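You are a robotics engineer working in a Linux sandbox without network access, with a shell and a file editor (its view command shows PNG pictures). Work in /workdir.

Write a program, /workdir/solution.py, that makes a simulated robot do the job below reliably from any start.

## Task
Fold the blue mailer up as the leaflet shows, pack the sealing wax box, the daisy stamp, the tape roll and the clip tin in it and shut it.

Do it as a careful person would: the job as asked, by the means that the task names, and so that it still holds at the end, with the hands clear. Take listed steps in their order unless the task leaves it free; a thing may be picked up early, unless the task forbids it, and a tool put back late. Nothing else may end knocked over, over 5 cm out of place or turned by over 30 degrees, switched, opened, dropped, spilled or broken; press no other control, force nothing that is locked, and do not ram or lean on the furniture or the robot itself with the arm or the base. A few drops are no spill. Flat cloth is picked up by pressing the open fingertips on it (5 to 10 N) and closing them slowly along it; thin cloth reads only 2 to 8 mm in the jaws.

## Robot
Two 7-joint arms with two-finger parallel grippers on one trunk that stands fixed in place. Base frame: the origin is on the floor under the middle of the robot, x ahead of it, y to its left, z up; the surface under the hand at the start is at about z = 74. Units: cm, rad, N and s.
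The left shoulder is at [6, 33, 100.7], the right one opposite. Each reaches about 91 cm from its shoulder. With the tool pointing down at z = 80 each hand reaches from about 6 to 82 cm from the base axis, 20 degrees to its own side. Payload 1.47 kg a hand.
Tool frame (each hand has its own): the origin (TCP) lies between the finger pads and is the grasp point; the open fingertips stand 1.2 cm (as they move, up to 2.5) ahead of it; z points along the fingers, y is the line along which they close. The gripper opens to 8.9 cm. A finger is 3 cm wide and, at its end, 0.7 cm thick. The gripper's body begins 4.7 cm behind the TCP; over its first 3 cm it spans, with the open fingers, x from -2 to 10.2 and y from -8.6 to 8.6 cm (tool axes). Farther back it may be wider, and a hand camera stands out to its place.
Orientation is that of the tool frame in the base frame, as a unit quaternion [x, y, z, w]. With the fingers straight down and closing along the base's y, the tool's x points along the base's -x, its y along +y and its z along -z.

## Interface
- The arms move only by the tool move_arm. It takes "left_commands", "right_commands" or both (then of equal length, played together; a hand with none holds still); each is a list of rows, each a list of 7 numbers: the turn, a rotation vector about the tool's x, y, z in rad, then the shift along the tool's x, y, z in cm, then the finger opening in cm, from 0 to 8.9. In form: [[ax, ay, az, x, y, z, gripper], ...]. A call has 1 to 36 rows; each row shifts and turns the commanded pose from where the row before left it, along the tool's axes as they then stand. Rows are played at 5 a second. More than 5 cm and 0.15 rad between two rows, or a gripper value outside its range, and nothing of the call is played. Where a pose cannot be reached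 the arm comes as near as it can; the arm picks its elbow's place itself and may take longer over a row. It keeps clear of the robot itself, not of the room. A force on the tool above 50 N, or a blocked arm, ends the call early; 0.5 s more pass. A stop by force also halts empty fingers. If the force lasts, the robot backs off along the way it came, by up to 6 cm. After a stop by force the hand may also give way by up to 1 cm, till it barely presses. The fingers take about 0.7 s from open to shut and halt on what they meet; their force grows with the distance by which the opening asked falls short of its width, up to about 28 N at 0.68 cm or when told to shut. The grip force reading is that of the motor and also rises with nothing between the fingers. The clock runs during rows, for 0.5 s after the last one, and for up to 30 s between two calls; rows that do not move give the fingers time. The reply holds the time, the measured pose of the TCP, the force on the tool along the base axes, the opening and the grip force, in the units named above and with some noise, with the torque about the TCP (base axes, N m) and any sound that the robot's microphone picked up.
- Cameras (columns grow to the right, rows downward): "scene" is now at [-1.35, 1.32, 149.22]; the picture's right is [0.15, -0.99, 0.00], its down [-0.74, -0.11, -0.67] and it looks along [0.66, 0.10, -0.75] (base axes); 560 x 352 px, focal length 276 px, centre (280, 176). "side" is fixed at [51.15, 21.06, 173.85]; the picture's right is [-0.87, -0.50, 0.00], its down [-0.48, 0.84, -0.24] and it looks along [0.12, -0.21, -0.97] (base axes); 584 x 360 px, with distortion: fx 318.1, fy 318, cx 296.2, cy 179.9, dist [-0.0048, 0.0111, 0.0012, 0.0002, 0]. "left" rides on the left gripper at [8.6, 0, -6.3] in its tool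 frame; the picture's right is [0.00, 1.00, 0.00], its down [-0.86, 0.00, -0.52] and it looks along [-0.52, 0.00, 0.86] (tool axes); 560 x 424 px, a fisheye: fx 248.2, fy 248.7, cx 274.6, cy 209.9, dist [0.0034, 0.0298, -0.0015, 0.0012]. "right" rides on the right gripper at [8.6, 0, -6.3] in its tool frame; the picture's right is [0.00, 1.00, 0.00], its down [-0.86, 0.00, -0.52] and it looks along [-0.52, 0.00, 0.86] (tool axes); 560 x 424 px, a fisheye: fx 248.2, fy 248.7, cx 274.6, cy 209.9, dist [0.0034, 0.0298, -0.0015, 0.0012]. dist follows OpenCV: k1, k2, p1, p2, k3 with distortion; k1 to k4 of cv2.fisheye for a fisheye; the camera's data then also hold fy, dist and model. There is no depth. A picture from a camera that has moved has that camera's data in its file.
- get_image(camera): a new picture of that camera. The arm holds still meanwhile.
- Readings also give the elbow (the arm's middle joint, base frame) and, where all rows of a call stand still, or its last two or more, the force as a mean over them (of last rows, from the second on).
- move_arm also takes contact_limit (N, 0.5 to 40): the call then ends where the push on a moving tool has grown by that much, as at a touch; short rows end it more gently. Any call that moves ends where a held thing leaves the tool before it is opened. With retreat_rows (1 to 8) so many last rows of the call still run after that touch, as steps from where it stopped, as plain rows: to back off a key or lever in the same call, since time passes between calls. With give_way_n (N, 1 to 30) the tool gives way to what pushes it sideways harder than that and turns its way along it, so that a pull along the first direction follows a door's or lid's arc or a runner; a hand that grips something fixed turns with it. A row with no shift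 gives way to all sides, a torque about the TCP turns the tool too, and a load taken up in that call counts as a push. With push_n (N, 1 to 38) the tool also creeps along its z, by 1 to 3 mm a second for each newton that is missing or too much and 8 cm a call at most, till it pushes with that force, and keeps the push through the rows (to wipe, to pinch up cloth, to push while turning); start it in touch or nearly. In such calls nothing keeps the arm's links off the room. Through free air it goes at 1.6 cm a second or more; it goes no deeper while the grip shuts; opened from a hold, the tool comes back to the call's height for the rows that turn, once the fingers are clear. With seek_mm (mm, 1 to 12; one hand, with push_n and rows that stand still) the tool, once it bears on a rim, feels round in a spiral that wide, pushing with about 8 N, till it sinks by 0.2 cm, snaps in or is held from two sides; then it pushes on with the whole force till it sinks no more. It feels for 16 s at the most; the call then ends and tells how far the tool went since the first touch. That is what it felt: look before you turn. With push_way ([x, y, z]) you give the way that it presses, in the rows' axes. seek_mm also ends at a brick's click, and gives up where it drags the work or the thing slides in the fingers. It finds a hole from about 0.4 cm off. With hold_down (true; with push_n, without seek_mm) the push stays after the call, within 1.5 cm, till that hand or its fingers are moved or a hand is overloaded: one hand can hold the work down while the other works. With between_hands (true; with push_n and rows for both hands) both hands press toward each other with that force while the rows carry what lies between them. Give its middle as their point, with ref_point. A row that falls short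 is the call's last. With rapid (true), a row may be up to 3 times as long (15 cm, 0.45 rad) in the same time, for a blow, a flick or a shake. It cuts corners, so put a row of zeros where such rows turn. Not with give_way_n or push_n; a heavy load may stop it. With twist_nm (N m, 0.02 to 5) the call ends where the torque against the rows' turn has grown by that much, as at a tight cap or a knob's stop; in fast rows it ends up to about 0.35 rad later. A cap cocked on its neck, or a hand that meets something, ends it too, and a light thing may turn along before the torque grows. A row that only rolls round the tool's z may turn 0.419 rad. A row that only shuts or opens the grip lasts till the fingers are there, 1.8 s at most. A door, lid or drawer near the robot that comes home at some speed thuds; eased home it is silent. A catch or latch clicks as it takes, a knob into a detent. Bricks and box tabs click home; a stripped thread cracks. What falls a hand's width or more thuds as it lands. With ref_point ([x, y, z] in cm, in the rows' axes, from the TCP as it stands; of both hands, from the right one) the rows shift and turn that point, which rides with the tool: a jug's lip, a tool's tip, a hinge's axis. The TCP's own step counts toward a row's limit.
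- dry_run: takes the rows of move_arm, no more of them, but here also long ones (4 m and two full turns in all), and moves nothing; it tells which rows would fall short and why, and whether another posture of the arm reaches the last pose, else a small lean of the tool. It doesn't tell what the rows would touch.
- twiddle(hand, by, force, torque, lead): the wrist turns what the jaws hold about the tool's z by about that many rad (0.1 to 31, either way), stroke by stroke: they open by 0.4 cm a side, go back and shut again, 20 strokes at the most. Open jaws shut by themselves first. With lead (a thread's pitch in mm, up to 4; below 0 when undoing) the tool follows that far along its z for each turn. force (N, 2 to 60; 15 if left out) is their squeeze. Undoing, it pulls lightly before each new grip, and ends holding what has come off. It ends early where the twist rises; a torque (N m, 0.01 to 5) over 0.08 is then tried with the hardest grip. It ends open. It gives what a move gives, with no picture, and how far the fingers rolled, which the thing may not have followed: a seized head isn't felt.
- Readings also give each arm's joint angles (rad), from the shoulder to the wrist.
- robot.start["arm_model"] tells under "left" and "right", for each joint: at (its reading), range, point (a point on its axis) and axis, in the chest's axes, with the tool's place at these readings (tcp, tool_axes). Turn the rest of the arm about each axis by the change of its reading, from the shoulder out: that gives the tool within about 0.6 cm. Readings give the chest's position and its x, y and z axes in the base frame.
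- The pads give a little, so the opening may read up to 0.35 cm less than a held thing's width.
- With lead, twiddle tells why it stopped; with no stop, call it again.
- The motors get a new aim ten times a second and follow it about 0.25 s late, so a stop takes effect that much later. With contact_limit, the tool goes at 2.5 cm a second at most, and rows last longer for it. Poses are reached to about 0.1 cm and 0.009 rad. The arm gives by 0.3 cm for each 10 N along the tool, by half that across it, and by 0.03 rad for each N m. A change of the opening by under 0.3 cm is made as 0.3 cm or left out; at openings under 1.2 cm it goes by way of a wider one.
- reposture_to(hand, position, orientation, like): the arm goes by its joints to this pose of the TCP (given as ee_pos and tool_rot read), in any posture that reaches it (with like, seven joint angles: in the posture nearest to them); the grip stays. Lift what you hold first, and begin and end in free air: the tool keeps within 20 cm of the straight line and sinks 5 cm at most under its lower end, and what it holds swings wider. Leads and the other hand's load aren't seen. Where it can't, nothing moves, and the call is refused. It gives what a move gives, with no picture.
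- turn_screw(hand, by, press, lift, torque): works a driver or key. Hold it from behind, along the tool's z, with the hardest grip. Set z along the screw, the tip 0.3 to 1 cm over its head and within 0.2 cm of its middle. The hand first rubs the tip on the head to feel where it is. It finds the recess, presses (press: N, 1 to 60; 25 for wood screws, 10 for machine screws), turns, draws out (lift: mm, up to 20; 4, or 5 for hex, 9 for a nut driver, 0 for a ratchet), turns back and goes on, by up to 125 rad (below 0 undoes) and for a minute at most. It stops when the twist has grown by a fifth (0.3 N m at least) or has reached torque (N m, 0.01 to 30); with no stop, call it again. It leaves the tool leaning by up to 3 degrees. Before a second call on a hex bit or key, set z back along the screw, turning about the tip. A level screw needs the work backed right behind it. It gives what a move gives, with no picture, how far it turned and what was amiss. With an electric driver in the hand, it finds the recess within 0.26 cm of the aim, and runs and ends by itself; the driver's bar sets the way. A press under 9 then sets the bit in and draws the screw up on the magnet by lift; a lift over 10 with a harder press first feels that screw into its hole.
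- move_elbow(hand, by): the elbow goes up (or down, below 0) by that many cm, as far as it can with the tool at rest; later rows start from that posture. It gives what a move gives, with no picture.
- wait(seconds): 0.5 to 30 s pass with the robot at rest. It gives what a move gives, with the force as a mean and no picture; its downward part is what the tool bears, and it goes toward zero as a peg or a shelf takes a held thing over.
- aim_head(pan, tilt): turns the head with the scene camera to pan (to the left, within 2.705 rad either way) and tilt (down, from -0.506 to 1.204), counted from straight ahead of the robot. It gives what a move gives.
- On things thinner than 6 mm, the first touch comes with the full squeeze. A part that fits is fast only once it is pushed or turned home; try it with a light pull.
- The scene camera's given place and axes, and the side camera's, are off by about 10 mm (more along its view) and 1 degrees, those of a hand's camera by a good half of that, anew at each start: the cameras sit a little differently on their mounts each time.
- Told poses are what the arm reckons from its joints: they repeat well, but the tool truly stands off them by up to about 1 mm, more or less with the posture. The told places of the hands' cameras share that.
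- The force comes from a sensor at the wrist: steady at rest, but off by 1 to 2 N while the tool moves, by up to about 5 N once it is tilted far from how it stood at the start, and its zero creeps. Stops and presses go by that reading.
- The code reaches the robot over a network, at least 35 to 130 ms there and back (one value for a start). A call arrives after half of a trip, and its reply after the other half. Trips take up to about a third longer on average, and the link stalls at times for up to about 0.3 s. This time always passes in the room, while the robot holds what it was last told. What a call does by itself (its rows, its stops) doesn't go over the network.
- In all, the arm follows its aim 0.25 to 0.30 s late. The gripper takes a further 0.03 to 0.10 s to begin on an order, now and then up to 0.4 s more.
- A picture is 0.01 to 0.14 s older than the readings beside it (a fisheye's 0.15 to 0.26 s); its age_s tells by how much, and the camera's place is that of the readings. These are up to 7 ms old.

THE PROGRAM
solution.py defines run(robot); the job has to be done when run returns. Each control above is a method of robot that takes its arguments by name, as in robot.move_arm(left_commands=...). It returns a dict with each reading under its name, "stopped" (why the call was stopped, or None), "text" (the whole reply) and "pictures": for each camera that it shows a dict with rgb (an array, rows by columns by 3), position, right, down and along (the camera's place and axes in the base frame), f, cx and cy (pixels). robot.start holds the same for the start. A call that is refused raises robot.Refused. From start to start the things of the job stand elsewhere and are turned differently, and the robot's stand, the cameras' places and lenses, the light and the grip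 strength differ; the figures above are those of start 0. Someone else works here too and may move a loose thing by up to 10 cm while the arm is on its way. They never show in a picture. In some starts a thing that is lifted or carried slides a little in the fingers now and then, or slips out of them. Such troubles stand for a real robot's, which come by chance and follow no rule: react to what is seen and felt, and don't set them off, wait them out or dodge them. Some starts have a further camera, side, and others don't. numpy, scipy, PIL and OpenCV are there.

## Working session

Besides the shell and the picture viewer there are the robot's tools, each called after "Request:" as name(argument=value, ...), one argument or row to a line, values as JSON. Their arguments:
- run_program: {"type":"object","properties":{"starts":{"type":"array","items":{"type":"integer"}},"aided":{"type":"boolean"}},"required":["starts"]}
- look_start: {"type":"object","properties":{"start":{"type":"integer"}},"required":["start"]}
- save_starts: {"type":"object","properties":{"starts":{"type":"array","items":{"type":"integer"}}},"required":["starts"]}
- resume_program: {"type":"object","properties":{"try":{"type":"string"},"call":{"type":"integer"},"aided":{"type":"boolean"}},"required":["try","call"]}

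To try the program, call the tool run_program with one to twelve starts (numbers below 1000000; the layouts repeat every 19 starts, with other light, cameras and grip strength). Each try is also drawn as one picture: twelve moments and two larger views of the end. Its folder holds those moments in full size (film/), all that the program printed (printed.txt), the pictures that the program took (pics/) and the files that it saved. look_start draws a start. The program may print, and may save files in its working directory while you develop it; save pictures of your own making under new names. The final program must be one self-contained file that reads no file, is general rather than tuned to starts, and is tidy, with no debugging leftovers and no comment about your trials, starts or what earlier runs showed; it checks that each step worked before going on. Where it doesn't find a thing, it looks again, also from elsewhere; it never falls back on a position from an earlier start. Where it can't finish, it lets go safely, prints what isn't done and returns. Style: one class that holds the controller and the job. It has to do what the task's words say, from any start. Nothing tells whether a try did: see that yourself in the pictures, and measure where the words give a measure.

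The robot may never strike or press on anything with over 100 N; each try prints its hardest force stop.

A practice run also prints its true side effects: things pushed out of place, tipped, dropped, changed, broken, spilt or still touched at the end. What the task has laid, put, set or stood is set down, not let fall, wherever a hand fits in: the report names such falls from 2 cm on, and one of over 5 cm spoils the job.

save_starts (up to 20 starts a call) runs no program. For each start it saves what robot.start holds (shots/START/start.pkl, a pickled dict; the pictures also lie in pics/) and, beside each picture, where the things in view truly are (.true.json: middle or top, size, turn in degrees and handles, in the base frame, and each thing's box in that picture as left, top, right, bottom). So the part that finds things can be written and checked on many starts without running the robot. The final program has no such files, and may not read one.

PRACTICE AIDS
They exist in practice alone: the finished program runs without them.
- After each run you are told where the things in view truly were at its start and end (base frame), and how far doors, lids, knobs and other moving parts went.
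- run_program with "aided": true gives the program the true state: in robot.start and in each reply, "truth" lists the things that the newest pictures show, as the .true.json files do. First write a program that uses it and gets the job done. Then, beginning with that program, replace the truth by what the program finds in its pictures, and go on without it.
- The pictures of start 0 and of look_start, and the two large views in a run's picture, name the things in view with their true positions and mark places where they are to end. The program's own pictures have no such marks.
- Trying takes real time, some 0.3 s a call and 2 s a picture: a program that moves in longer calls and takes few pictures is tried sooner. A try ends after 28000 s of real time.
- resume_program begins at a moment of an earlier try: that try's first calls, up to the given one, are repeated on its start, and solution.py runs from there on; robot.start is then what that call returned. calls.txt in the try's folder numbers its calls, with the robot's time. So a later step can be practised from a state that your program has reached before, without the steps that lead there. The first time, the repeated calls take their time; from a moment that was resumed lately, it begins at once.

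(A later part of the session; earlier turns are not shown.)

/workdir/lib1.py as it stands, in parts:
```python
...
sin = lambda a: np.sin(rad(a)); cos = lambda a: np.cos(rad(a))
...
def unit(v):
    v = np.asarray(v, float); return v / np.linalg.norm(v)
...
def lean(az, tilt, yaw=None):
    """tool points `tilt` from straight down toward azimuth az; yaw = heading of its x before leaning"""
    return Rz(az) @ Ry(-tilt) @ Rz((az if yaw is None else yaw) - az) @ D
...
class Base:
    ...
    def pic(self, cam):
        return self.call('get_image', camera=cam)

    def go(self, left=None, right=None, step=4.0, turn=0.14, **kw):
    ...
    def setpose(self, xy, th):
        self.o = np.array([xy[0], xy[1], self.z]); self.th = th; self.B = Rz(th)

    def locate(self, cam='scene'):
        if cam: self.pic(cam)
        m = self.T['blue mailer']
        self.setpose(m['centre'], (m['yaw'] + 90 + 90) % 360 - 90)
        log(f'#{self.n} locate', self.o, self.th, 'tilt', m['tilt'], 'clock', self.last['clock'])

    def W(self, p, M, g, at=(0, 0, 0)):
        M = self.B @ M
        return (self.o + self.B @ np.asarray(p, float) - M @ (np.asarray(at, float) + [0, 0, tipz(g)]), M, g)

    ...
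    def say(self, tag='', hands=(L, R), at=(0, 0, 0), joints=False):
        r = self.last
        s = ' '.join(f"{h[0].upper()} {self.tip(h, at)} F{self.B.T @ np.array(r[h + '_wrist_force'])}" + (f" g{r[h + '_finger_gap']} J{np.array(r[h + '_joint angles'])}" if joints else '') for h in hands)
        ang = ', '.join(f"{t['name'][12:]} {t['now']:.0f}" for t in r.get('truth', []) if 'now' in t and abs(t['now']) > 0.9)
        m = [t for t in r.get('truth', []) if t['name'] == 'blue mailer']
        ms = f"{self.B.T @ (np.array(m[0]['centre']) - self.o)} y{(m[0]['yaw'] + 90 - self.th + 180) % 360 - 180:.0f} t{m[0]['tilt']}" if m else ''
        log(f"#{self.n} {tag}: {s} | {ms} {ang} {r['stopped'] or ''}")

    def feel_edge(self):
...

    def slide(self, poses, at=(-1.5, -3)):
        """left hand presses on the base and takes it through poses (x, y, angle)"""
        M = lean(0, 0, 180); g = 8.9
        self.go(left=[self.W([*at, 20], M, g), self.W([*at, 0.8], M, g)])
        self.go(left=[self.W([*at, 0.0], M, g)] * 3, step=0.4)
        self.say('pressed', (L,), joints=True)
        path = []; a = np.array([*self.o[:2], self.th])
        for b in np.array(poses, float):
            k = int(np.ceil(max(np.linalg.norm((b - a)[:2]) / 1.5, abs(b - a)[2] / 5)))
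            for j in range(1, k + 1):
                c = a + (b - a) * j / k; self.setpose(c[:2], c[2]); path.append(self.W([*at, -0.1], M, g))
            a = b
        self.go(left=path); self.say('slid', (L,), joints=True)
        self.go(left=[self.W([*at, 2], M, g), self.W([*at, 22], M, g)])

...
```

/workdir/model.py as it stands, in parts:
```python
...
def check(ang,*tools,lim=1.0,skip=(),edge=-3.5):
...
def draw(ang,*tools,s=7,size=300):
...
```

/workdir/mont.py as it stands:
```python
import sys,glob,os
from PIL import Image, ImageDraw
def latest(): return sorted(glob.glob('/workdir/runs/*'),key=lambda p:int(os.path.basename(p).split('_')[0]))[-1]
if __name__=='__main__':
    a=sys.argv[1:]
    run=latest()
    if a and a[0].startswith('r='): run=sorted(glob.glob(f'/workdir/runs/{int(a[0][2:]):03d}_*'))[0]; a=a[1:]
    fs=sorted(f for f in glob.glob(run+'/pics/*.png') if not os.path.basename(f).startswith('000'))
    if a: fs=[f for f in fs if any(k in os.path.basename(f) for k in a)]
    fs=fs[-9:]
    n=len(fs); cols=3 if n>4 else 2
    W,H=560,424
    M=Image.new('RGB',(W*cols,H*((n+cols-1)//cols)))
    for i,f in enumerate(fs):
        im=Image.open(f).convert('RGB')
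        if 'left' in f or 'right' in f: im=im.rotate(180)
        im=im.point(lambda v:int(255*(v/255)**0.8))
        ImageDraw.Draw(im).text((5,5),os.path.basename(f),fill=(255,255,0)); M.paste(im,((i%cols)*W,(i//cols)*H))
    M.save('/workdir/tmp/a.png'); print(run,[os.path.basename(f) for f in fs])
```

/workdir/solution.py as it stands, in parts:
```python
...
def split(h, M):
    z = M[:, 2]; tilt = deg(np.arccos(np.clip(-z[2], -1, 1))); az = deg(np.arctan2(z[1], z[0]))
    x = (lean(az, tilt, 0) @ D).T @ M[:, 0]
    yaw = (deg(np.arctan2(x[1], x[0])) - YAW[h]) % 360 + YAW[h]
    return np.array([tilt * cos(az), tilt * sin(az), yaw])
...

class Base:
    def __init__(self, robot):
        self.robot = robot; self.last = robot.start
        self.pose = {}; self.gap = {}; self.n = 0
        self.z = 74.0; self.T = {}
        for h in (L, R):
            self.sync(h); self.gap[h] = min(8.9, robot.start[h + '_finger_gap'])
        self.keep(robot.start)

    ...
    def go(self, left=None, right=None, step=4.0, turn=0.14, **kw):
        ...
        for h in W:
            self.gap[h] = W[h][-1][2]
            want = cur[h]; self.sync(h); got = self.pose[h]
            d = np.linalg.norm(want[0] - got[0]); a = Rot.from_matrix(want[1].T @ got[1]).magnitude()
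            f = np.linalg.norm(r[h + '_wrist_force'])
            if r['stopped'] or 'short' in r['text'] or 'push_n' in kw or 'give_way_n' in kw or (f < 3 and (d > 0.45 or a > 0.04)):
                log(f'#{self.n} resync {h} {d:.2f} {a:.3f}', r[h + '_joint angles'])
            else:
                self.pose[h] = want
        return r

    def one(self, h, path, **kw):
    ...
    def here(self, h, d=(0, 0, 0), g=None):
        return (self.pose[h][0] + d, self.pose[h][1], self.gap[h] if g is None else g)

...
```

```bash
cd /workdir && python3 - <<'E'
s=open('lib1.py').read()
s=s[:s.index('    def slide(self')]
s+='''
    def touch(self, p, M, d=(0, 0, -1), g=0):
        """waypoint at which the fingertip corner foremost along d is at p (blank frame)"""
        e = M.T @ unit(d)
        return self.W(p, M, g, (1.5 * np.tanh(8 * e[0]), 0.45 * np.tanh(4 * e[1]), 0))

    def shots(self, *cams):
        for c in cams: self.pic(c)
'''
open('lib2.py','w').write(s)
E
cat > steps.py <<'E'

class Job(Base):
    def place(self, x, y, th):
        Ml, Mr = lean(-60, 20, -90), lean(45, 35)
        pl, pr = np.array([-1, 12.5, 0.]), np.array([-1, -12.5, 0.])
        def both(z):
            B = self.B.T
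            return self.touch(pl + [0, 0, z], B @ Ml), self.touch(pr + [0, 0, z], B @ Mr)
        a, b = zip(both(10), both(0.8)); self.go(list(a), list(b))
        a, b = zip(both(-0.2), both(-0.2)); self.go(list(a), list(b), step=0.4)
        self.say('pressed')
        s = np.array([*self.o[:2], self.th]); e = np.array([x, y, th])
        k = int(np.ceil(max(np.linalg.norm((e - s)[:2]) / 0.8, abs(e - s)[2] / 3)))
        path = []
        for j in range(1, k + 1):
            c = s + (e - s) * j / k; self.setpose(c[:2], c[2]); path.append(both(-0.2))
        a, b = zip(*path); self.go(list(a), list(b)); self.say('dragged')
        a, b = zip(both(1.5), both(12)); self.go(list(a), list(b))

    def crease_back(self):
        Mh = lean(180, 20, 0); ph = np.array([9.2, 3, 0.])
        M = lean(20, 35); v = -3.5
        self.go([self.touch(ph + [0, 0, 12], Mh), self.touch(ph + [0, 0, 0.8], Mh)],
                [self.touch([-15, v, 8], M, (1, 0, 0)), self.touch([-14, v, -1.8], M, (1, 0, 0))])
        self.go([self.touch(ph + [0, 0, -0.5], Mh)] * 2, [self.touch([-9.8, v, -1.8], M, (1, 0, 0))] * 2, step=1.5)
        self.say('held', joints=True)
        def arc(a):
            return self.touch([5.6 - 15.0 * cos(a), v, 15.0 * sin(a)], lean(20 * max(0, 1 - a / 40), np.interp(a, [0, 90], [35, 55])), (1, 0, 0.3))
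        for a0, a1 in ((-5, 40), (40, 70), (70, 95)):
            self.go(right=[arc(a) for a in np.linspace(a0, a1, 7)]); self.say(f'arc {a1}')
        self.shots('scene')
        self.go(right=[arc(a) for a in np.linspace(95, 20, 8)] + [self.touch([-16, v, 3], M, (1, 0, 0)), self.touch([-16, v - 10, 14], M, (1, 0, 0))]); self.say('back')
        self.go([self.touch(ph + [0.5, 0, 2], Mh), self.touch(ph + [3, 0, 22], Mh)]); self.say('released')
E
cat > exp.py <<'E'

def run(robot):
    b = Job(robot); b.locate(None); b.feel_edge()
    for i in range(3):
        b.place(b.edge + 3.5, 25, 0); b.locate()
        if abs(b.o[0] - b.edge - 3.5) < 0.8 and abs(b.th) < 3: break
    b.crease_back(); b.locate(); b.say()
E
cat lib2.py steps.py exp.py > solution.py
```

```text
(no output)
```

Request:
run_program(
  starts=[17],
  aided=true,
)

```text
start 17: the program ran to its end; ended at 47 s after 28 calls; force stops 0; side effects: none; picture: runs/017_start17/film.png
truly, at the start (base frame, cm): blue mailer middle [60.5, 23.2, 74.1], turned -60.0 degrees; sealing wax box middle [66.9, -16.2, 75.4], turned -82.0 degrees; blue mailer inside top [60.9, 23.4, 74.2], turned -60.0 degrees; daisy stamp middle [56.9, -7.6, 75.5], turned -175.0 degrees; tape roll middle [64.8, -5.9, 75.4], turned -168.0 degrees; clip tin middle [59.2, -18.3, 75.4], turned -153.0 degrees; gift tray middle [62.1, -12.6, 74.6], turned -168.0 degrees; blue mailer left front ear middle [47.6, 28.8, 74.1], turned to -0.0 degrees (shut 90.0, open 0.0); blue mailer front wall middle [53.2, 19.0, 74.1], turned to 0.0 degrees (shut 90.0, open 0.0); blue mailer right front ear middle [59.1, 9.3, 74.1], turned to -0.0 degrees (shut 90.0, open 0.0); blue mailer left outer wall middle [54.5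, 33.5, 74.1], turned to -0.0 degrees (shut 90.0, open 0.0); blue mailer left wall top middle [52.9, 36.2, 74.1], turned to 0.0 degrees (shut 90.0, open 0.0); blue mailer left inner wall middle [51.4, 38.8, 74.1], turned to 0.0 degrees (shut 90.0, open 0.0); blue mailer right inner wall middle [69.6, 7.6, 74.1], turned to 0.0 degrees (shut 90.0, open 0.0); blue mailer left back ear middle [62.0, 37.2, 74.1], turned to 0.0 degrees (shut 90.0, open 0.0); blue mailer right wall top middle [68.1, 10.3, 74.1], turned to 0.0 degrees (shut 90.0, open 0.0)
truly, at the end (base frame, cm): blue mailer middle [53.6, 24.9, 77.5], turned -86.0 degrees; sealing wax box middle [66.9, -16.2, 75.4], turned -82.0 degrees; blue mailer inside top [54.0, 24.9, 77.4], turned -86.0 degrees; daisy stamp middle [56.9, -7.6, 75.5], turned -175.0 degrees; tape roll middle [64.8, -5.9, 75.4], turned -168.0 degrees; clip tin middle [59.2, -18.3, 75.4], turned -153.0 degrees; blue mailer right front ear middle [47.9, 13.1, 82.7], turned to 0.0 degrees (shut 90.0, open 0.0); blue mailer front wall middle [47.0, 24.4, 82.8], turned to 1.4 degrees (shut 90.0, open 0.0); blue mailer right outer wall middle [54.4, 12.9, 77.6], turned to 0.5 degrees (shut 90.0, open 0.0); blue mailer right wall top middle [54.7, 9.9, 77.6], turned to 0.1 degrees (shut 90.0, open 0.0); blue mailer right inner wall middle [54.9, 6.9, 77.6], turned to -0.0 degrees (shut 90.0, open 0.0); blue mailer left front ear middle [46.3, 35.7, 82.7], turned to 0.0 degrees (shut 90.0, open 0.0); blue mailer back wall middle [60.9, 25.4, 74.1], turned to 37.9 degrees (shut 90.0, open 0.0); blue mailer left outer wall middle [52.8, 36.8, 77.6], turned to 0.5 degrees (shut 90.0, open 0.0); blue mailer lid middle [69.2, 25.9, 74.1], turned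 to 0.1 degrees (shut 90.0, open 0.0); blue mailer left back ear middle [59.9, 36.6, 74.1], turned to 0.0 degrees (shut 90.0, open 0.0)
truly, parts that move: blue mailer left front ear turns from 90 (shut) to 0 (open) degrees: -0 at the start, -0 to -0 on the way, 0 at the end; blue mailer front wall turns from 90 (shut) to 0 (open) degrees: 0 at the start, 0 to 5.7 on the way, 1.4 at the end; blue mailer right front ear turns from 90 (shut) to 0 (open) degrees: -0 at the start, -0 to -0 on the way, 0 at the end; blue mailer left outer wall turns from 90 (shut) to 0 (open) degrees: -0 at the start, -0 to 0.5 on the way, 0.5 at the end; blue mailer left wall top turns from 90 (shut) to 0 (open) degrees: 0 at the start, 0 to 0.1 on the way, 0.1 at the end; blue mailer left inner wall turns from 90 (shut) to 0 (open) degrees: 0 at the start, 0 to 0 on the way, -0 at the end; blue mailer right inner wall turns from 90 (shut) to 0 (open) degrees: 0 at the start, 0 to 0 on the way, -0 at the end; blue mailer left back ear turns from 90 (shut) to 0 (open) degrees: 0 at the start, 0 to 0 on the way, 0 at the end
```

```bash
cd /workdir && cat runs/017_start17/log.txt
```

```text
#0 locate [60.5 23.2 74. ] 30.0 tilt 0 clock 0.0
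#3 !! stopped in row 12 (right hand): the force on the tool changed by as much as was asked; the commanded pose now lies on the row's line, as far along as the tool got
#3 resync right 10.99 0.005 [0.702, 0.354, -0.213, 2.293, 0.15, 0.506, -2.775]
edge 48.01 [-1.3, -0.4, 0.2] stopped in row 12 (right hand): the force on the tool changed by as much as was asked; the commanded pose now lies on the row's line, as far along as the tool got
#6 pressed: L [-1.42 11.15  0.6 ] F[-2.86  0.84  7.  ] R [  0.23 -12.22   1.07] F[-0.53  0.08  7.2 ] | [ 0.09 -0.05  0.1 ] y0 t0  
#7 dragged: L [-0.53 11.01  0.64] F[ 1.6 -2.   4.7] R [  0.14 -11.67   1.07] F[1.9 0.8 7.6] | [ 1.69 -0.2   0.1 ] y7 t0  
#9 locate [53.  24.8 74. ] 7.0 tilt 0 clock 18.5
#11 pressed: L [-0.83 11.09  0.59] F[-1.37  0.37  6.3 ] R [  0.01 -11.75   1.06] F[-1.18  0.25  8.2 ] | [0.  0.  0.1] y0 t0  
#12 dragged: L [-0.6  11.    0.61] F[-0.4 -1.6  6. ] R [  0.12 -11.66   1.07] F[2.1 1.4 7.2] | [0.79 0.   0.1 ] y3 t0  
#14 locate [52.3 25.  74. ] 3.0 tilt 0 clock 24.1
#16 pressed: L [-0.76 11.13  0.62] F[-2.23 -0.58  5.3 ] R [ -0.01 -11.64   1.06] F[-0.13  1.41  6.8 ] | [0.  0.  0.1] y0 t0  
#17 dragged: L [-0.56 11.1   0.63] F[ 0.6 -1.3  4.9] R [  0.13 -11.68   1.07] F[2.4 1.1 6.8] | [0.59 0.   0.1 ] y2 t0  
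#19 locate [52. 25. 74.] 2.0 tilt 0 clock 29.3
#21 held: L [8.06 2.97 0.62] F[-1.8  -0.04  9.8 ] g0.0 J[ 0.47  0.87 -0.56  1.44  0.45  1.32 -0.16] R [-11.06  -3.56  -2.5 ] F[-0.37  0.81  2.9 ] g0.0 J[ 1.86  1.02 -0.76  1.88  0.82  0.12  0.32] | [ 0.3  -0.11  0.2 ] y1 t1  
#22 arc 40: L [8.15 2.96 0.62] F[ 0.79 -0.23  8.7 ] R [-6.95 -3.49  8.91] F[1.42 0.55 3.2 ] | [ 1.7  -0.16  3.6 ] y2 t39 back wall 39, front wall 5 
#23 arc 70: L [8.15 2.96 0.62] F[ 0.69 -0.22  8.7 ] R [-0.47 -3.57 13.18] F[1.65 1.34 2.4 ] | [ 3.9  -0.14  5.3 ] y2 t68 back wall 68, front wall 4 
#24 arc 95: L [8.15 2.96 0.63] F[ 1.19 -0.34  8.7 ] R [ 6.05 -3.65 13.97] F[0.82 0.67 2.2 ] | [ 6.2  -0.02  5.7 ] y2 t92 back wall 92, front wall 6 
#26 back: L [8.15 2.96 0.62] F[ 0.6  -0.12  8.8 ] R [-17.22 -13.54  13.35] F[1.33 0.95 3.1 ] | [ 1.6  -0.16  3.5 ] y2 t38 back wall 38, front wall 1 
#27 released: L [10.79  2.99 22.59] F[-0.4   0.01 -0.2 ] R [-17.21 -13.54  13.33] F[1.74 1.04 3.2 ] | [ 1.6  -0.16  3.5 ] y2 t38 front wall 1, back wall 38 
#28 locate [53.6 24.9 74. ] 4.0 tilt 38 clock 47.0
#28 : L [ 9.29  2.83 22.59] F[-0.4   0.03 -0.2 ] R [-19.26 -12.72  13.33] F[1.77 0.98 3.2 ] | [0.  0.  3.5] y0 t38 front wall 1, back wall 38 
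```

View /workdir/runs/017_start17/film.png

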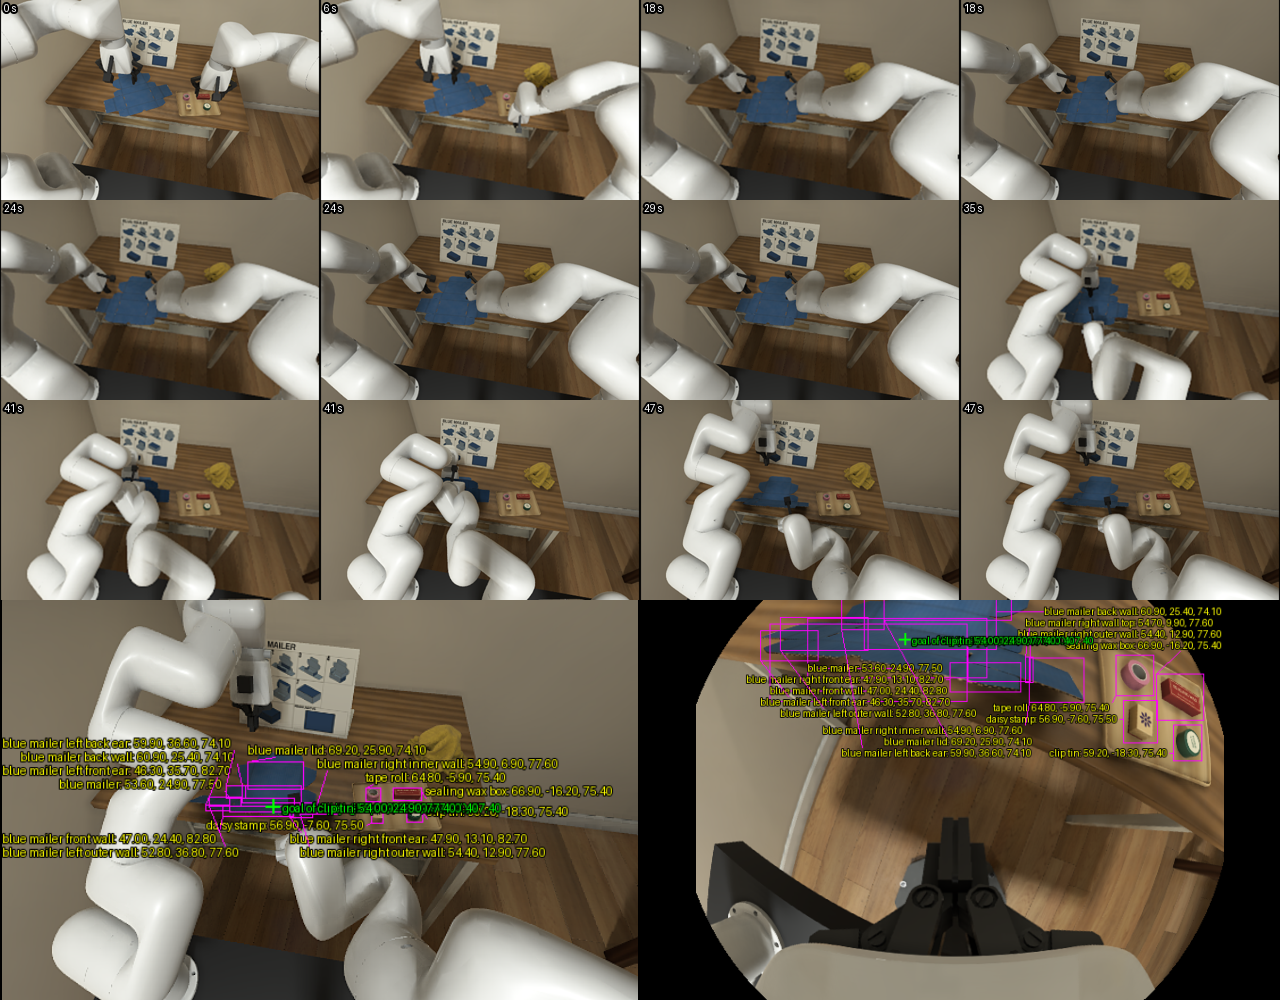

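```bash
cd /workdir && cat >> steps.py <<'E'

    def fold_back(self, a0=38):
        def hold(a, z):
            p = [5.6 - 7.1 * cos(a) + z * sin(a), -5, 7.1 * sin(a) + z * cos(a)]
            return self.touch(p, lean(0, 52 - a, -90), (-sin(a), 0, -cos(a)))
        def push(a, r, v):
            M = lean(110, np.interp(a, [90, 150], [70, 45]), 20)
            return self.touch([5.6 + r * cos(a), v, r * sin(a)], M, (-sin(a), 0, cos(a)))
        p, M, g = push(28, 12, -19)
        self.go([hold(a0, 12), hold(a0, 2)], [(p + [-8, -6, 16], M, g), (p + [0, 0, 6], M, g)])
        self.go([hold(a, 0.3) for a in np.linspace(a0, 3, 9)] + [hold(0, -0.3), hold(0, -0.8)])
        self.say('held', joints=True); self.shots('scene')
        self.go(right=[push(28, 12, -19), push(28, 12, -9.5)], step=2.5); self.say('in', joints=True)
        K = np.array([(28, 12, -9.5), (45, 11.5, -9.5), (60, 10.5, -9.3), (75, 8.5, -8), (85, 7, -6.8), (95, 5.5, -6.8), (115, 5, -6.5), (135, 4.8, -6), (165, 4.8, -5.5)])
        at = lambda a: push(a, np.interp(a, K[:, 0], K[:, 1]), np.interp(a, K[:, 0], K[:, 2]))
        prev = 28
        for a1 in (60, 90, 120, 140, 150, 158):
            self.go(right=[at(a) for a in np.linspace(prev, a1, 6)[1:]]); self.say(f'arc {a1}'); prev = a1
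            if a1 in (90, 158): self.shots('scene', 'side')
        self.go(right=[push(a, 5, -7) for a in np.linspace(150, 70, 7)] + [push(65, 7, -20)]); self.say('back')
        self.go([hold(0, 1.5), self.here(L, (-6, 3, 14))], [self.here(R, (0, 0, 2)), self.here(R, (-8, -6, 14))]); self.say('released')
E
cat > exp.py <<'E'

def run(robot):
    b = Job(robot); b.locate(); b.setpose((52.3, 24.9), 4)
    b.gap = {L: 0, R: 0}
    b.fold_back(); b.locate(); b.say()
E
cat lib2.py steps.py exp.py > solution.py
```

```text
(no output)
```

Request:
resume_program(
  try="017_start17",
  call=28,
  aided=true,
)

```text
start 17: the program ran to its end; ended at 71 s after 18 calls; force stops 0; side effects: none; picture: runs/018_start17/film.png
truly, at the start (base frame, cm): blue mailer middle [60.5, 23.2, 74.1], turned -60.0 degrees; sealing wax box middle [66.9, -16.2, 75.4], turned -82.0 degrees; blue mailer inside top [60.9, 23.4, 74.2], turned -60.0 degrees; daisy stamp middle [56.9, -7.6, 75.5], turned -175.0 degrees; tape roll middle [64.8, -5.9, 75.4], turned -168.0 degrees; clip tin middle [59.2, -18.3, 75.4], turned -153.0 degrees; gift tray middle [62.1, -12.6, 74.6], turned -168.0 degrees; blue mailer left front ear middle [47.6, 28.8, 74.1], turned to -0.0 degrees (shut 90.0, open 0.0); blue mailer front wall middle [53.2, 19.0, 74.1], turned to 0.0 degrees (shut 90.0, open 0.0); blue mailer right front ear middle [59.1, 9.3, 74.1], turned to -0.0 degrees (shut 90.0, open 0.0); blue mailer left outer wall middle [54.5, 33.5, 74.1], turned to -0.0 degrees (shut 90.0, open 0.0); blue mailer left wall top middle [52.9, 36.2, 74.1], turned to 0.0 degrees (shut 90.0, open 0.0); blue mailer left inner wall middle [51.4, 38.8, 74.1], turned to 0.0 degrees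 (shut 90.0, open 0.0); blue mailer right inner wall middle [69.6, 7.6, 74.1], turned to 0.0 degrees (shut 90.0, open 0.0); blue mailer left back ear middle [62.0, 37.2, 74.1], turned to 0.0 degrees (shut 90.0, open 0.0); blue mailer right wall top middle [68.1, 10.3, 74.1], turned to 0.0 degrees (shut 90.0, open 0.0)
truly, at the end (base frame, cm): blue mailer middle [52.0, 25.0, 74.1], turned -84.0 degrees; sealing wax box middle [66.9, -16.2, 75.4], turned -82.0 degrees; blue mailer inside top [52.4, 25.0, 74.2], turned -84.0 degrees; daisy stamp middle [56.9, -7.6, 75.5], turned -175.0 degrees; tape roll middle [64.8, -5.9, 75.4], turned -168.0 degrees; clip tin middle [59.2, -18.3, 75.4], turned -153.0 degrees; blue mailer front wall middle [43.6, 24.1, 74.2], turned to 1.2 degrees (shut 90.0, open 0.0); blue mailer right front ear middle [44.9, 12.9, 74.2], turned to 0.0 degrees (shut 90.0, open 0.0); blue mailer right wall top middle [53.6, 10.0, 74.1], turned to 0.1 degrees (shut 90.0, open 0.0); blue mailer right outer wall middle [53.3, 13.1, 74.1], turned to 0.2 degrees (shut 90.0, open 0.0); blue mailer right inner wall middle [53.9, 7.0, 74.1], turned to -0.0 degrees (shut 90.0, open 0.0); blue mailer left front ear middle [42.6, 35.4, 74.2], turned to 0.0 degrees (shut 90.0, open 0.0); blue mailer right back ear middle [61.4, 14.6, 74.5], turned to 0.1 degrees (shut 90.0, open 0.0); blue mailer left outer wall middle [50.8, 36.9, 74.1], turned to 0.2 degrees (shut 90.0, open 0.0); blue mailer back wall middle [60.4, 25.9, 74.5], turned to 8.3 degrees (shut 90.0, open 0.0); blue mailer right lid wing middle [69.2, 16.4, 77.6], turned to 10.1 degrees (shut 90.0, open 0.0)
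truly, parts that move: blue mailer left front ear turns from 90 (shut) to 0 (open) degrees: -0 at the start, -0 to -0 on the way, 0 at the end; blue mailer front wall turns from 90 (shut) to 0 (open) degrees: 0 at the start, 0 to 5.7 on the way, 1.2 at the end; blue mailer right front ear turns from 90 (shut) to 0 (open) degrees: -0 at the start, -0 to -0 on the way, 0 at the end; blue mailer left outer wall turns from 90 (shut) to 0 (open) degrees: -0 at the start, -0 to 0.5 on the way, 0.2 at the end; blue mailer left wall top turns from 90 (shut) to 0 (open) degrees: 0 at the start, 0 to 0.1 on the way, 0.1 at the end; blue mailer left inner wall turns from 90 (shut) to 0 (open) degrees: 0 at the start, 0 to 0 on the way, -0 at the end; blue mailer right inner wall turns from 90 (shut) to 0 (open) degrees: 0 at the start, 0 to 0 on the way, -0 at the end; blue mailer left back ear turns from 90 (shut) to 0 (open) degrees: 0 at the start, 0 to 0 on the way, 0 at the end
```

```bash
cd /workdir && cat runs/018_start17/log.txt; python3 mont.py
```

```text
#1 locate [53.6 24.9 74. ] 4.0 tilt 38 clock 47.1
#2 !! right hand out of reach, approached as far as the arm can: row 14 (row 14: the arm is stretched; short by 1.4 cm and 0.0 rad)
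#2 resync left 4.86 0.004 [0.667, 0.201, -0.405, 2.217, -0.009, 0.511, -1.213]
#2 resync right 8.41 0.001 [0.234, 1.44, -0.497, 0.302, 1.667, 1.827, -0.246]
#3 held: L [-1.11 -5.01  0.76] F[-5.81  0.01 25.2 ] g0.0 J[ 1.52  1.02 -0.94  2.73  0.09 -0.83 -0.48] R [ 12.6  -21.87  17.17] F[-0.05  2.11  3.5 ] g0.0 J[ 0.23  1.46 -0.5   0.27  1.68  1.83 -0.23] | [ 0.09 -0.11  0.1 ] y0 t0 front wall 1, back wall 35 
#5 !! right hand out of reach, approached as far as the arm can: row 1 (row 1: the arm is stretched; short by 2.0 cm and 0.0 rad)
#5 resync right 18.02 0.002 [0.243, 1.433, -0.513, 0.323, 1.679, 1.831, -0.257]
#5 in: L [-1.1  -5.02  0.75] F[-6.03 -0.18 25.2 ] g0.0 J[ 1.52  1.02 -0.94  2.73  0.09 -0.84 -0.48] R [ 12.59 -21.78  17.02] F[-0.48  1.74  3.3 ] g0.0 J[ 0.24  1.43 -0.51  0.32  1.68  1.83 -0.26] | [ 0.09 -0.11  0.1 ] y0 t0 front wall 1, back wall 35 
#6 !! right hand out of reach, approached as far as the arm can: row 1 (row 1: the arm is stretched; short by 3.1 cm and 0.0 rad)
#6 resync right 14.87 0.003 [0.248, 1.438, -0.511, 0.321, 1.677, 1.826, -0.258]
#6 arc 60: L [-1.1  -5.02  0.75] F[-6.23 -0.17 25.3 ] R [ 12.52 -21.5   16.63] F[0.36 2.28 3.2 ] | [ 0.09 -0.11  0.1 ] y0 t0 front wall 1, back wall 35 
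#7 !! right hand out of reach, approached as far as the arm can: row 3 (row 3: joint 5 at its end (1 is at the shoulder); short by 2.9 cm and 0.0 rad)
#7 resync right 10.76 0.009 [0.353, 1.473, -0.349, 0.365, 1.546, 1.655, -0.298]
#7 arc 90: L [-1.09 -5.01  0.75] F[-6.25  0.94 25.5 ] R [ 11.46 -14.11  12.07] F[-0.07  1.91  3.5 ] | [ 0.09 -0.11  0.1 ] y0 t0 front wall 1, back wall 35 
#10 arc 120: L [-1.26 -4.88  0.77] F[-8.89  1.82 26.6 ] R [ 5.24 -5.89  4.2 ] F[ 3.13 -2.52  5.9 ] | [-0.29  0.12  0.1 ] y2 t0 front wall 1, right lid wing 26, lid 45 
#11 arc 140: L [-1.25 -4.88  0.77] F[-8.5  1.8 26.4] R [ 3.77 -4.96  3.33] F[-0.91  1.27  2.7 ] | [-0.29  0.12  0.1 ] y2 t0 front wall 1, back wall 8, right lid wing 10, lid 16 
#12 arc 150: L [-1.24 -4.88  0.77] F[-8.68  2.01 26.4 ] R [ 3.32 -4.73  2.71] F[-0.71  1.35  2.6 ] | [-0.29  0.12  0.1 ] y2 t0 front wall 1, back wall 8, right lid wing 10, lid 16 
#13 arc 158: L [-1.23 -4.89  0.77] F[-7.98  1.96 26.3 ] R [ 3.33 -4.73  2.72] F[-0.81  1.26  2.6 ] | [-0.29  0.12  0.1 ] y2 t0 front wall 1, back wall 8, right lid wing 10, lid 16 
#16 !! right hand out of reach, approached as far as the arm can: row 7 (row 7: the arm is stretched; short by 0.7 cm and 0.0 rad)
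#16 resync right 13.13 0.003 [0.33, 1.583, 0.532, 0.408, 0.712, 1.337, -0.305]
#16 back: L [-1.21 -4.89  0.77] F[-8.28  1.98 26.3 ] R [ 8.11 -6.71  4.5 ] F[0.16 2.29 3.6 ] | [-0.29  0.12  0.1 ] y2 t0 front wall 1, right lid wing 10, back wall 8, lid 16 
#17 released: L [-6.94 -1.6  13.52] F[0.01 0.1  0.4 ] R [ -0.18 -12.3   18.45] F[-0.54  2.34  4.2 ] | [-0.29  0.12  0.1 ] y2 t0 front wall 1, back wall 8, right lid wing 10 
#18 locate [52. 25. 74.] 6.0 tilt 0 clock 71.3
#18 : L [-6.7  -1.49 13.52] F[0.01 0.1  0.4 ] R [ -0.32 -12.42  18.45] F[-0.46  2.36  4.2 ] | [0.  0.  0.1] y0 t0 front wall 1, back wall 8, right lid wing 10 
/workdir/runs/018_start17 ['037_scene.png', '038_scene.png', '042_scene.png', '046_scene.png', '047_side.png', '053_scene.png', '054_side.png', '057_scene.png']
```

View /workdir/tmp/a.png

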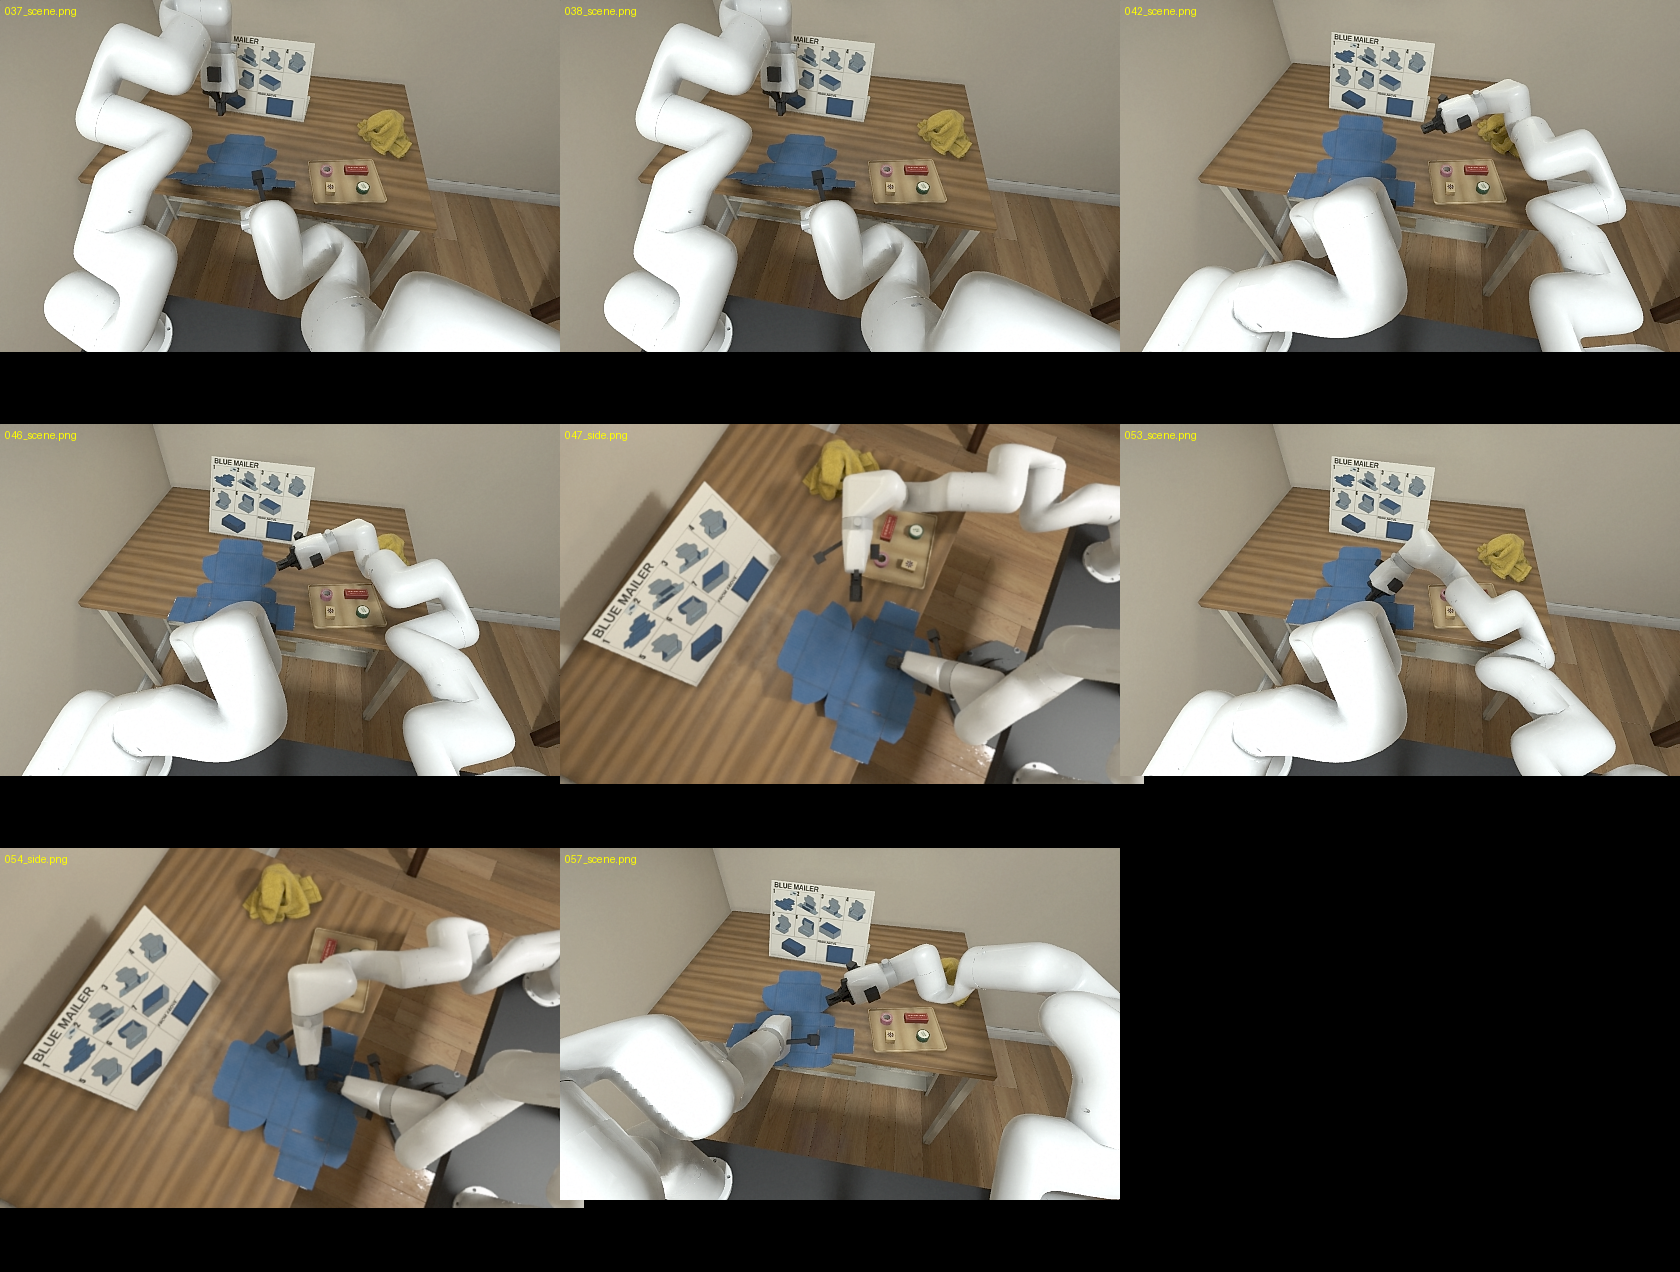

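```bash
cd /workdir && python3 - <<'E'
s=open('steps.py').read()
s=s.replace("M = lean(110, np.interp(a, [90, 150], [70, 45]), 20)","az = np.interp(a, [45, 85], [85, 105]) - self.th\n            M = lean(az, np.interp(a, [90, 150], [70, 45]), az - 90)")
s=s.replace("[hold(0, -0.3), hold(0, -0.8)]","[hold(0, 0), hold(0, -0.3)]")
s=s.replace("if a1 in (90, 158): self.shots('scene', 'side')","if a1 in (90, 158): self.shots('side')").replace("self.say('held', joints=True); self.shots('scene')","self.say('held', joints=True)")
open('steps.py','w').write(s)
s=open('lib2.py').read()
s=s.replace("                self.pose[h] = want\n","                self.pose[h] = want\n        if 'short' in r['text'] or (r['stopped'] and 'contact_limit' not in kw): raise Stop()\n")
s=s.replace("class Base:","class Stop(Exception): pass\nclass Base:")
s+='''
def run(robot):
    b = Job(robot)
    try: main(b)
    except Stop: b.say('STOP', joints=True); b.shots('scene', 'side')
'''
s=s.replace("\ndef run(robot):","\n#RUN\ndef run(robot):")
a,b=s.split('#RUN')
open('lib2.py','w').write(a); open('tail.py','w').write(b)
s=open('mont.py').read()
s=s.replace("n=len(fs); cols=3 if n>4 else 2","n=len(fs); cols=3 if n>4 else min(n,2)").replace("W,H=560,424","W,H=560,(424 if any('left' in f or 'right' in f for f in fs) else 360)")
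open('mont.py','w').write(s)
E
cat > exp.py <<'E'

def main(b):
    b.locate(); b.setpose((52.3, 24.9), 4)
    b.gap = {L: 0, R: 0}
    b.fold_back(); b.locate(); b.say()
E
echo 'cd /workdir; cat lib2.py steps.py exp.py tail.py > solution.py; python3 -m py_compile solution.py' > mk; chmod +x mk; ./mk
echo '#!/bin/bash
d=$(ls -d /workdir/runs/* | sort | tail -${1:-1}); for x in $d; do echo == $x; cat $x/log.txt; done' > lg; chmod +x lg
```

```text
(no output)
```

Request:
resume_program(
  try="017_start17",
  call=28,
  aided=true,
)

```text
start 17: the program ran to its end; ended at 72 s after 15 calls; force stops 0; side effects: none; picture: runs/019_start17/film.png
truly, at the start (base frame, cm): blue mailer middle [60.5, 23.2, 74.1], turned -60.0 degrees; sealing wax box middle [66.9, -16.2, 75.4], turned -82.0 degrees; blue mailer inside top [60.9, 23.4, 74.2], turned -60.0 degrees; daisy stamp middle [56.9, -7.6, 75.5], turned -175.0 degrees; tape roll middle [64.8, -5.9, 75.4], turned -168.0 degrees; clip tin middle [59.2, -18.3, 75.4], turned -153.0 degrees; gift tray middle [62.1, -12.6, 74.6], turned -168.0 degrees; blue mailer left front ear middle [47.6, 28.8, 74.1], turned to -0.0 degrees (shut 90.0, open 0.0); blue mailer front wall middle [53.2, 19.0, 74.1], turned to 0.0 degrees (shut 90.0, open 0.0); blue mailer right front ear middle [59.1, 9.3, 74.1], turned to -0.0 degrees (shut 90.0, open 0.0); blue mailer left outer wall middle [54.5, 33.5, 74.1], turned to -0.0 degrees (shut 90.0, open 0.0); blue mailer left wall top middle [52.9, 36.2, 74.1], turned to 0.0 degrees (shut 90.0, open 0.0); blue mailer left inner wall middle [51.4, 38.8, 74.1], turned to 0.0 degrees (shut 90.0, open 0.0); blue mailer right inner wall middle [69.6, 7.6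, 74.1], turned to 0.0 degrees (shut 90.0, open 0.0); blue mailer left back ear middle [62.0, 37.2, 74.1], turned to 0.0 degrees (shut 90.0, open 0.0); blue mailer right wall top middle [68.1, 10.3, 74.1], turned to 0.0 degrees (shut 90.0, open 0.0)
truly, at the end (base frame, cm): blue mailer middle [51.9, 25.2, 74.1], turned -82.0 degrees; sealing wax box middle [66.9, -16.2, 75.4], turned -82.0 degrees; blue mailer inside top [52.2, 25.2, 74.2], turned -82.0 degrees; daisy stamp middle [56.9, -7.6, 75.5], turned -175.0 degrees; tape roll middle [64.8, -5.9, 75.4], turned -168.0 degrees; clip tin middle [59.2, -18.3, 75.4], turned -153.0 degrees; blue mailer front wall middle [43.5, 24.0, 74.2], turned to 1.1 degrees (shut 90.0, open 0.0); blue mailer lid middle [60.5, 26.4, 84.8], turned to -5.3 degrees (shut 90.0, open 0.0); blue mailer right front ear middle [45.3, 12.8, 74.2], turned to 0.0 degrees (shut 90.0, open 0.0); blue mailer back wall middle [58.1, 26.0, 76.9], turned to 76.5 degrees (shut 90.0, open 0.0); blue mailer left front ear middle [42.0, 35.2, 74.2], turned to 0.0 degrees (shut 90.0, open 0.0); blue mailer right lid wing middle [61.9, 16.1, 85.0], turned to 1.4 degrees (shut 90.0, open 0.0); blue mailer tuck flap middle [63.0, 26.8, 92.4], turned to -0.0 degrees (shut 90.0, open 0.0); blue mailer right outer wall middle [53.6, 13.3, 74.1], turned to 0.1 degrees (shut 90.0, open 0.0); blue mailer left lid wing middle [59.0, 36.7, 85.0], turned to 0.0 degrees (shut 90.0, open 0.0); blue mailer right back ear middle [59.8, 14.9, 76.7], turned to -4.5 degrees (shut 90.0, open 0.0)
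truly, parts that move: blue mailer left front ear turns from 90 (shut) to 0 (open) degrees: -0 at the start, -0 to -0 on the way, 0 at the end; blue mailer front wall turns from 90 (shut) to 0 (open) degrees: 0 at the start, 0 to 1.4 on the way, 1.1 at the end; blue mailer right front ear turns from 90 (shut) to 0 (open) degrees: -0 at the start, -0 to -0 on the way, 0 at the end; blue mailer left outer wall turns from 90 (shut) to 0 (open) degrees: -0 at the start, -0 to 0.5 on the way, 0.4 at the end; blue mailer left wall top turns from 90 (shut) to 0 (open) degrees: 0 at the start, 0 to 0 on the way, 0 at the end; blue mailer left inner wall turns from 90 (shut) to 0 (open) degrees: 0 at the start, 0 to 0 on the way, 0 at the end; blue mailer right inner wall turns from 90 (shut) to 0 (open) degrees: 0 at the start, 0 to 0 on the way, -0 at the end; blue mailer left back ear turns from 90 (shut) to 0 (open) degrees: 0 at the start, 0 to 0 on the way, 0 at the end
```

```bash
cd /workdir && ./lg; python3 mont.py side
```

```text
== /workdir/runs/019_start17
#1 locate [53.6 24.9 74. ] 4.0 tilt 38 clock 47.1
#3 held: L [-1.14 -5.01  0.74] F[-2.37  0.57 16.6 ] g0.0 J[ 1.5   0.98 -0.91  2.73  0.12 -0.82 -0.54] R [ 17.65 -19.35  11.22] F[0.87 2.45 5.2 ] g0.0 J[ 0.6   1.05 -0.55  1.26  1.87  1.35 -0.54] | [ 0.09 -0.11  0.1 ] y0 t0 front wall 1, back wall 35 
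#4 in: L [-1.14 -4.98  0.75] F[-2.14  0.95 16.2 ] g0.0 J[ 1.5   0.98 -0.91  2.73  0.13 -0.82 -0.54] R [17.58 -9.94  5.21] F[1.13 0.42 5.6 ] g0.0 J[ 0.65  1.27 -0.48  0.99  1.96  1.17 -0.5 ] | [-0.01 -0.1   0.1 ] y0 t0 right lid wing 1, front wall 1, back wall 36 
#5 arc 60: L [-1.14 -4.97  0.75] F[-2.74  0.99 16.7 ] R [12.33 -9.67  8.8 ] F[ 1.85 -0.83  7.1 ] | [-0.01 -0.1   0.1 ] y1 t0 right lid wing 11, front wall 1, back wall 59, lid 2 
#6 arc 90: L [-1.17 -4.82  0.75] F[-3.23  2.53 16.9 ] R [ 7.1  -6.48  6.29] F[1.37 2.41 5.6 ] | [-0.38  0.33  0.1 ] y4 t0 right lid wing 1, front wall 1, back wall 92, lid 2 
#8 arc 120: L [-1.18 -4.83  0.75] F[-3.22  2.73 16.8 ] R [ 4.52 -5.84  4.73] F[1.02 1.73 5.  ] | [-0.38  0.33  0.1 ] y4 t0 right lid wing 1, front wall 1, back wall 123, lid 1 
#9 arc 140: L [-1.17 -4.83  0.75] F[-4.21  2.9  17.4 ] R [ 3.55 -5.53  3.7 ] F[3.54 0.45 6.8 ] | [-0.38  0.33  0.1 ] y4 t0 right back ear -1, right lid wing 1, front wall 1, lid -6, back wall 138 
#10 arc 150: L [-1.17 -4.83  0.75] F[-3.22  2.73 16.4 ] R [ 3.3  -5.47  3.37] F[ 4.24 -2.5  11.  ] | [-0.38  0.33  0.1 ] y4 t0 right back ear -8, right lid wing 1, front wall 1, lid -14, back wall 142 
#11 arc 158: L [-1.18 -4.83  0.75] F[-3.01  2.82 16.3 ] R [ 3.13 -5.41  3.07] F[ 3.75 -3.77 13.7 ] | [-0.38  0.33  0.1 ] y4 t0 right back ear -17, right lid wing 1, lid -21, front wall 1, back wall 146 
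#13 back: L [-1.2  -4.87  0.74] F[-5.2   1.67 17.9 ] R [ 10.02 -20.07   5.85] F[0.47 2.37 4.8 ] | [-0.38  0.33  0.1 ] y4 t0 front wall 1, back wall 76, right back ear -4, right lid wing 1, lid -5 
#14 released: L [-6.92 -1.61 13.97] F[-0.11 -0.09  0.3 ] R [  1.69 -25.54  19.88] F[0.36 2.28 5.1 ] | [-0.38  0.33  0.1 ] y4 t0 front wall 1, lid -5, back wall 76, right lid wing 1, right back ear -4 
#15 locate [51.9 25.2 74. ] 8.0 tilt 0 clock 72.2
#15 : L [-6.66 -1.48 13.97] F[-0.11 -0.09  0.3 ] R [  0.26 -25.95  19.88] F[0.52 2.25 5.1 ] | [0.  0.  0.1] y0 t0 front wall 1, lid -5, back wall 76, right lid wing 1, right back ear -4 
/workdir/runs/019_start17 ['047_side.png', '053_side.png']
```

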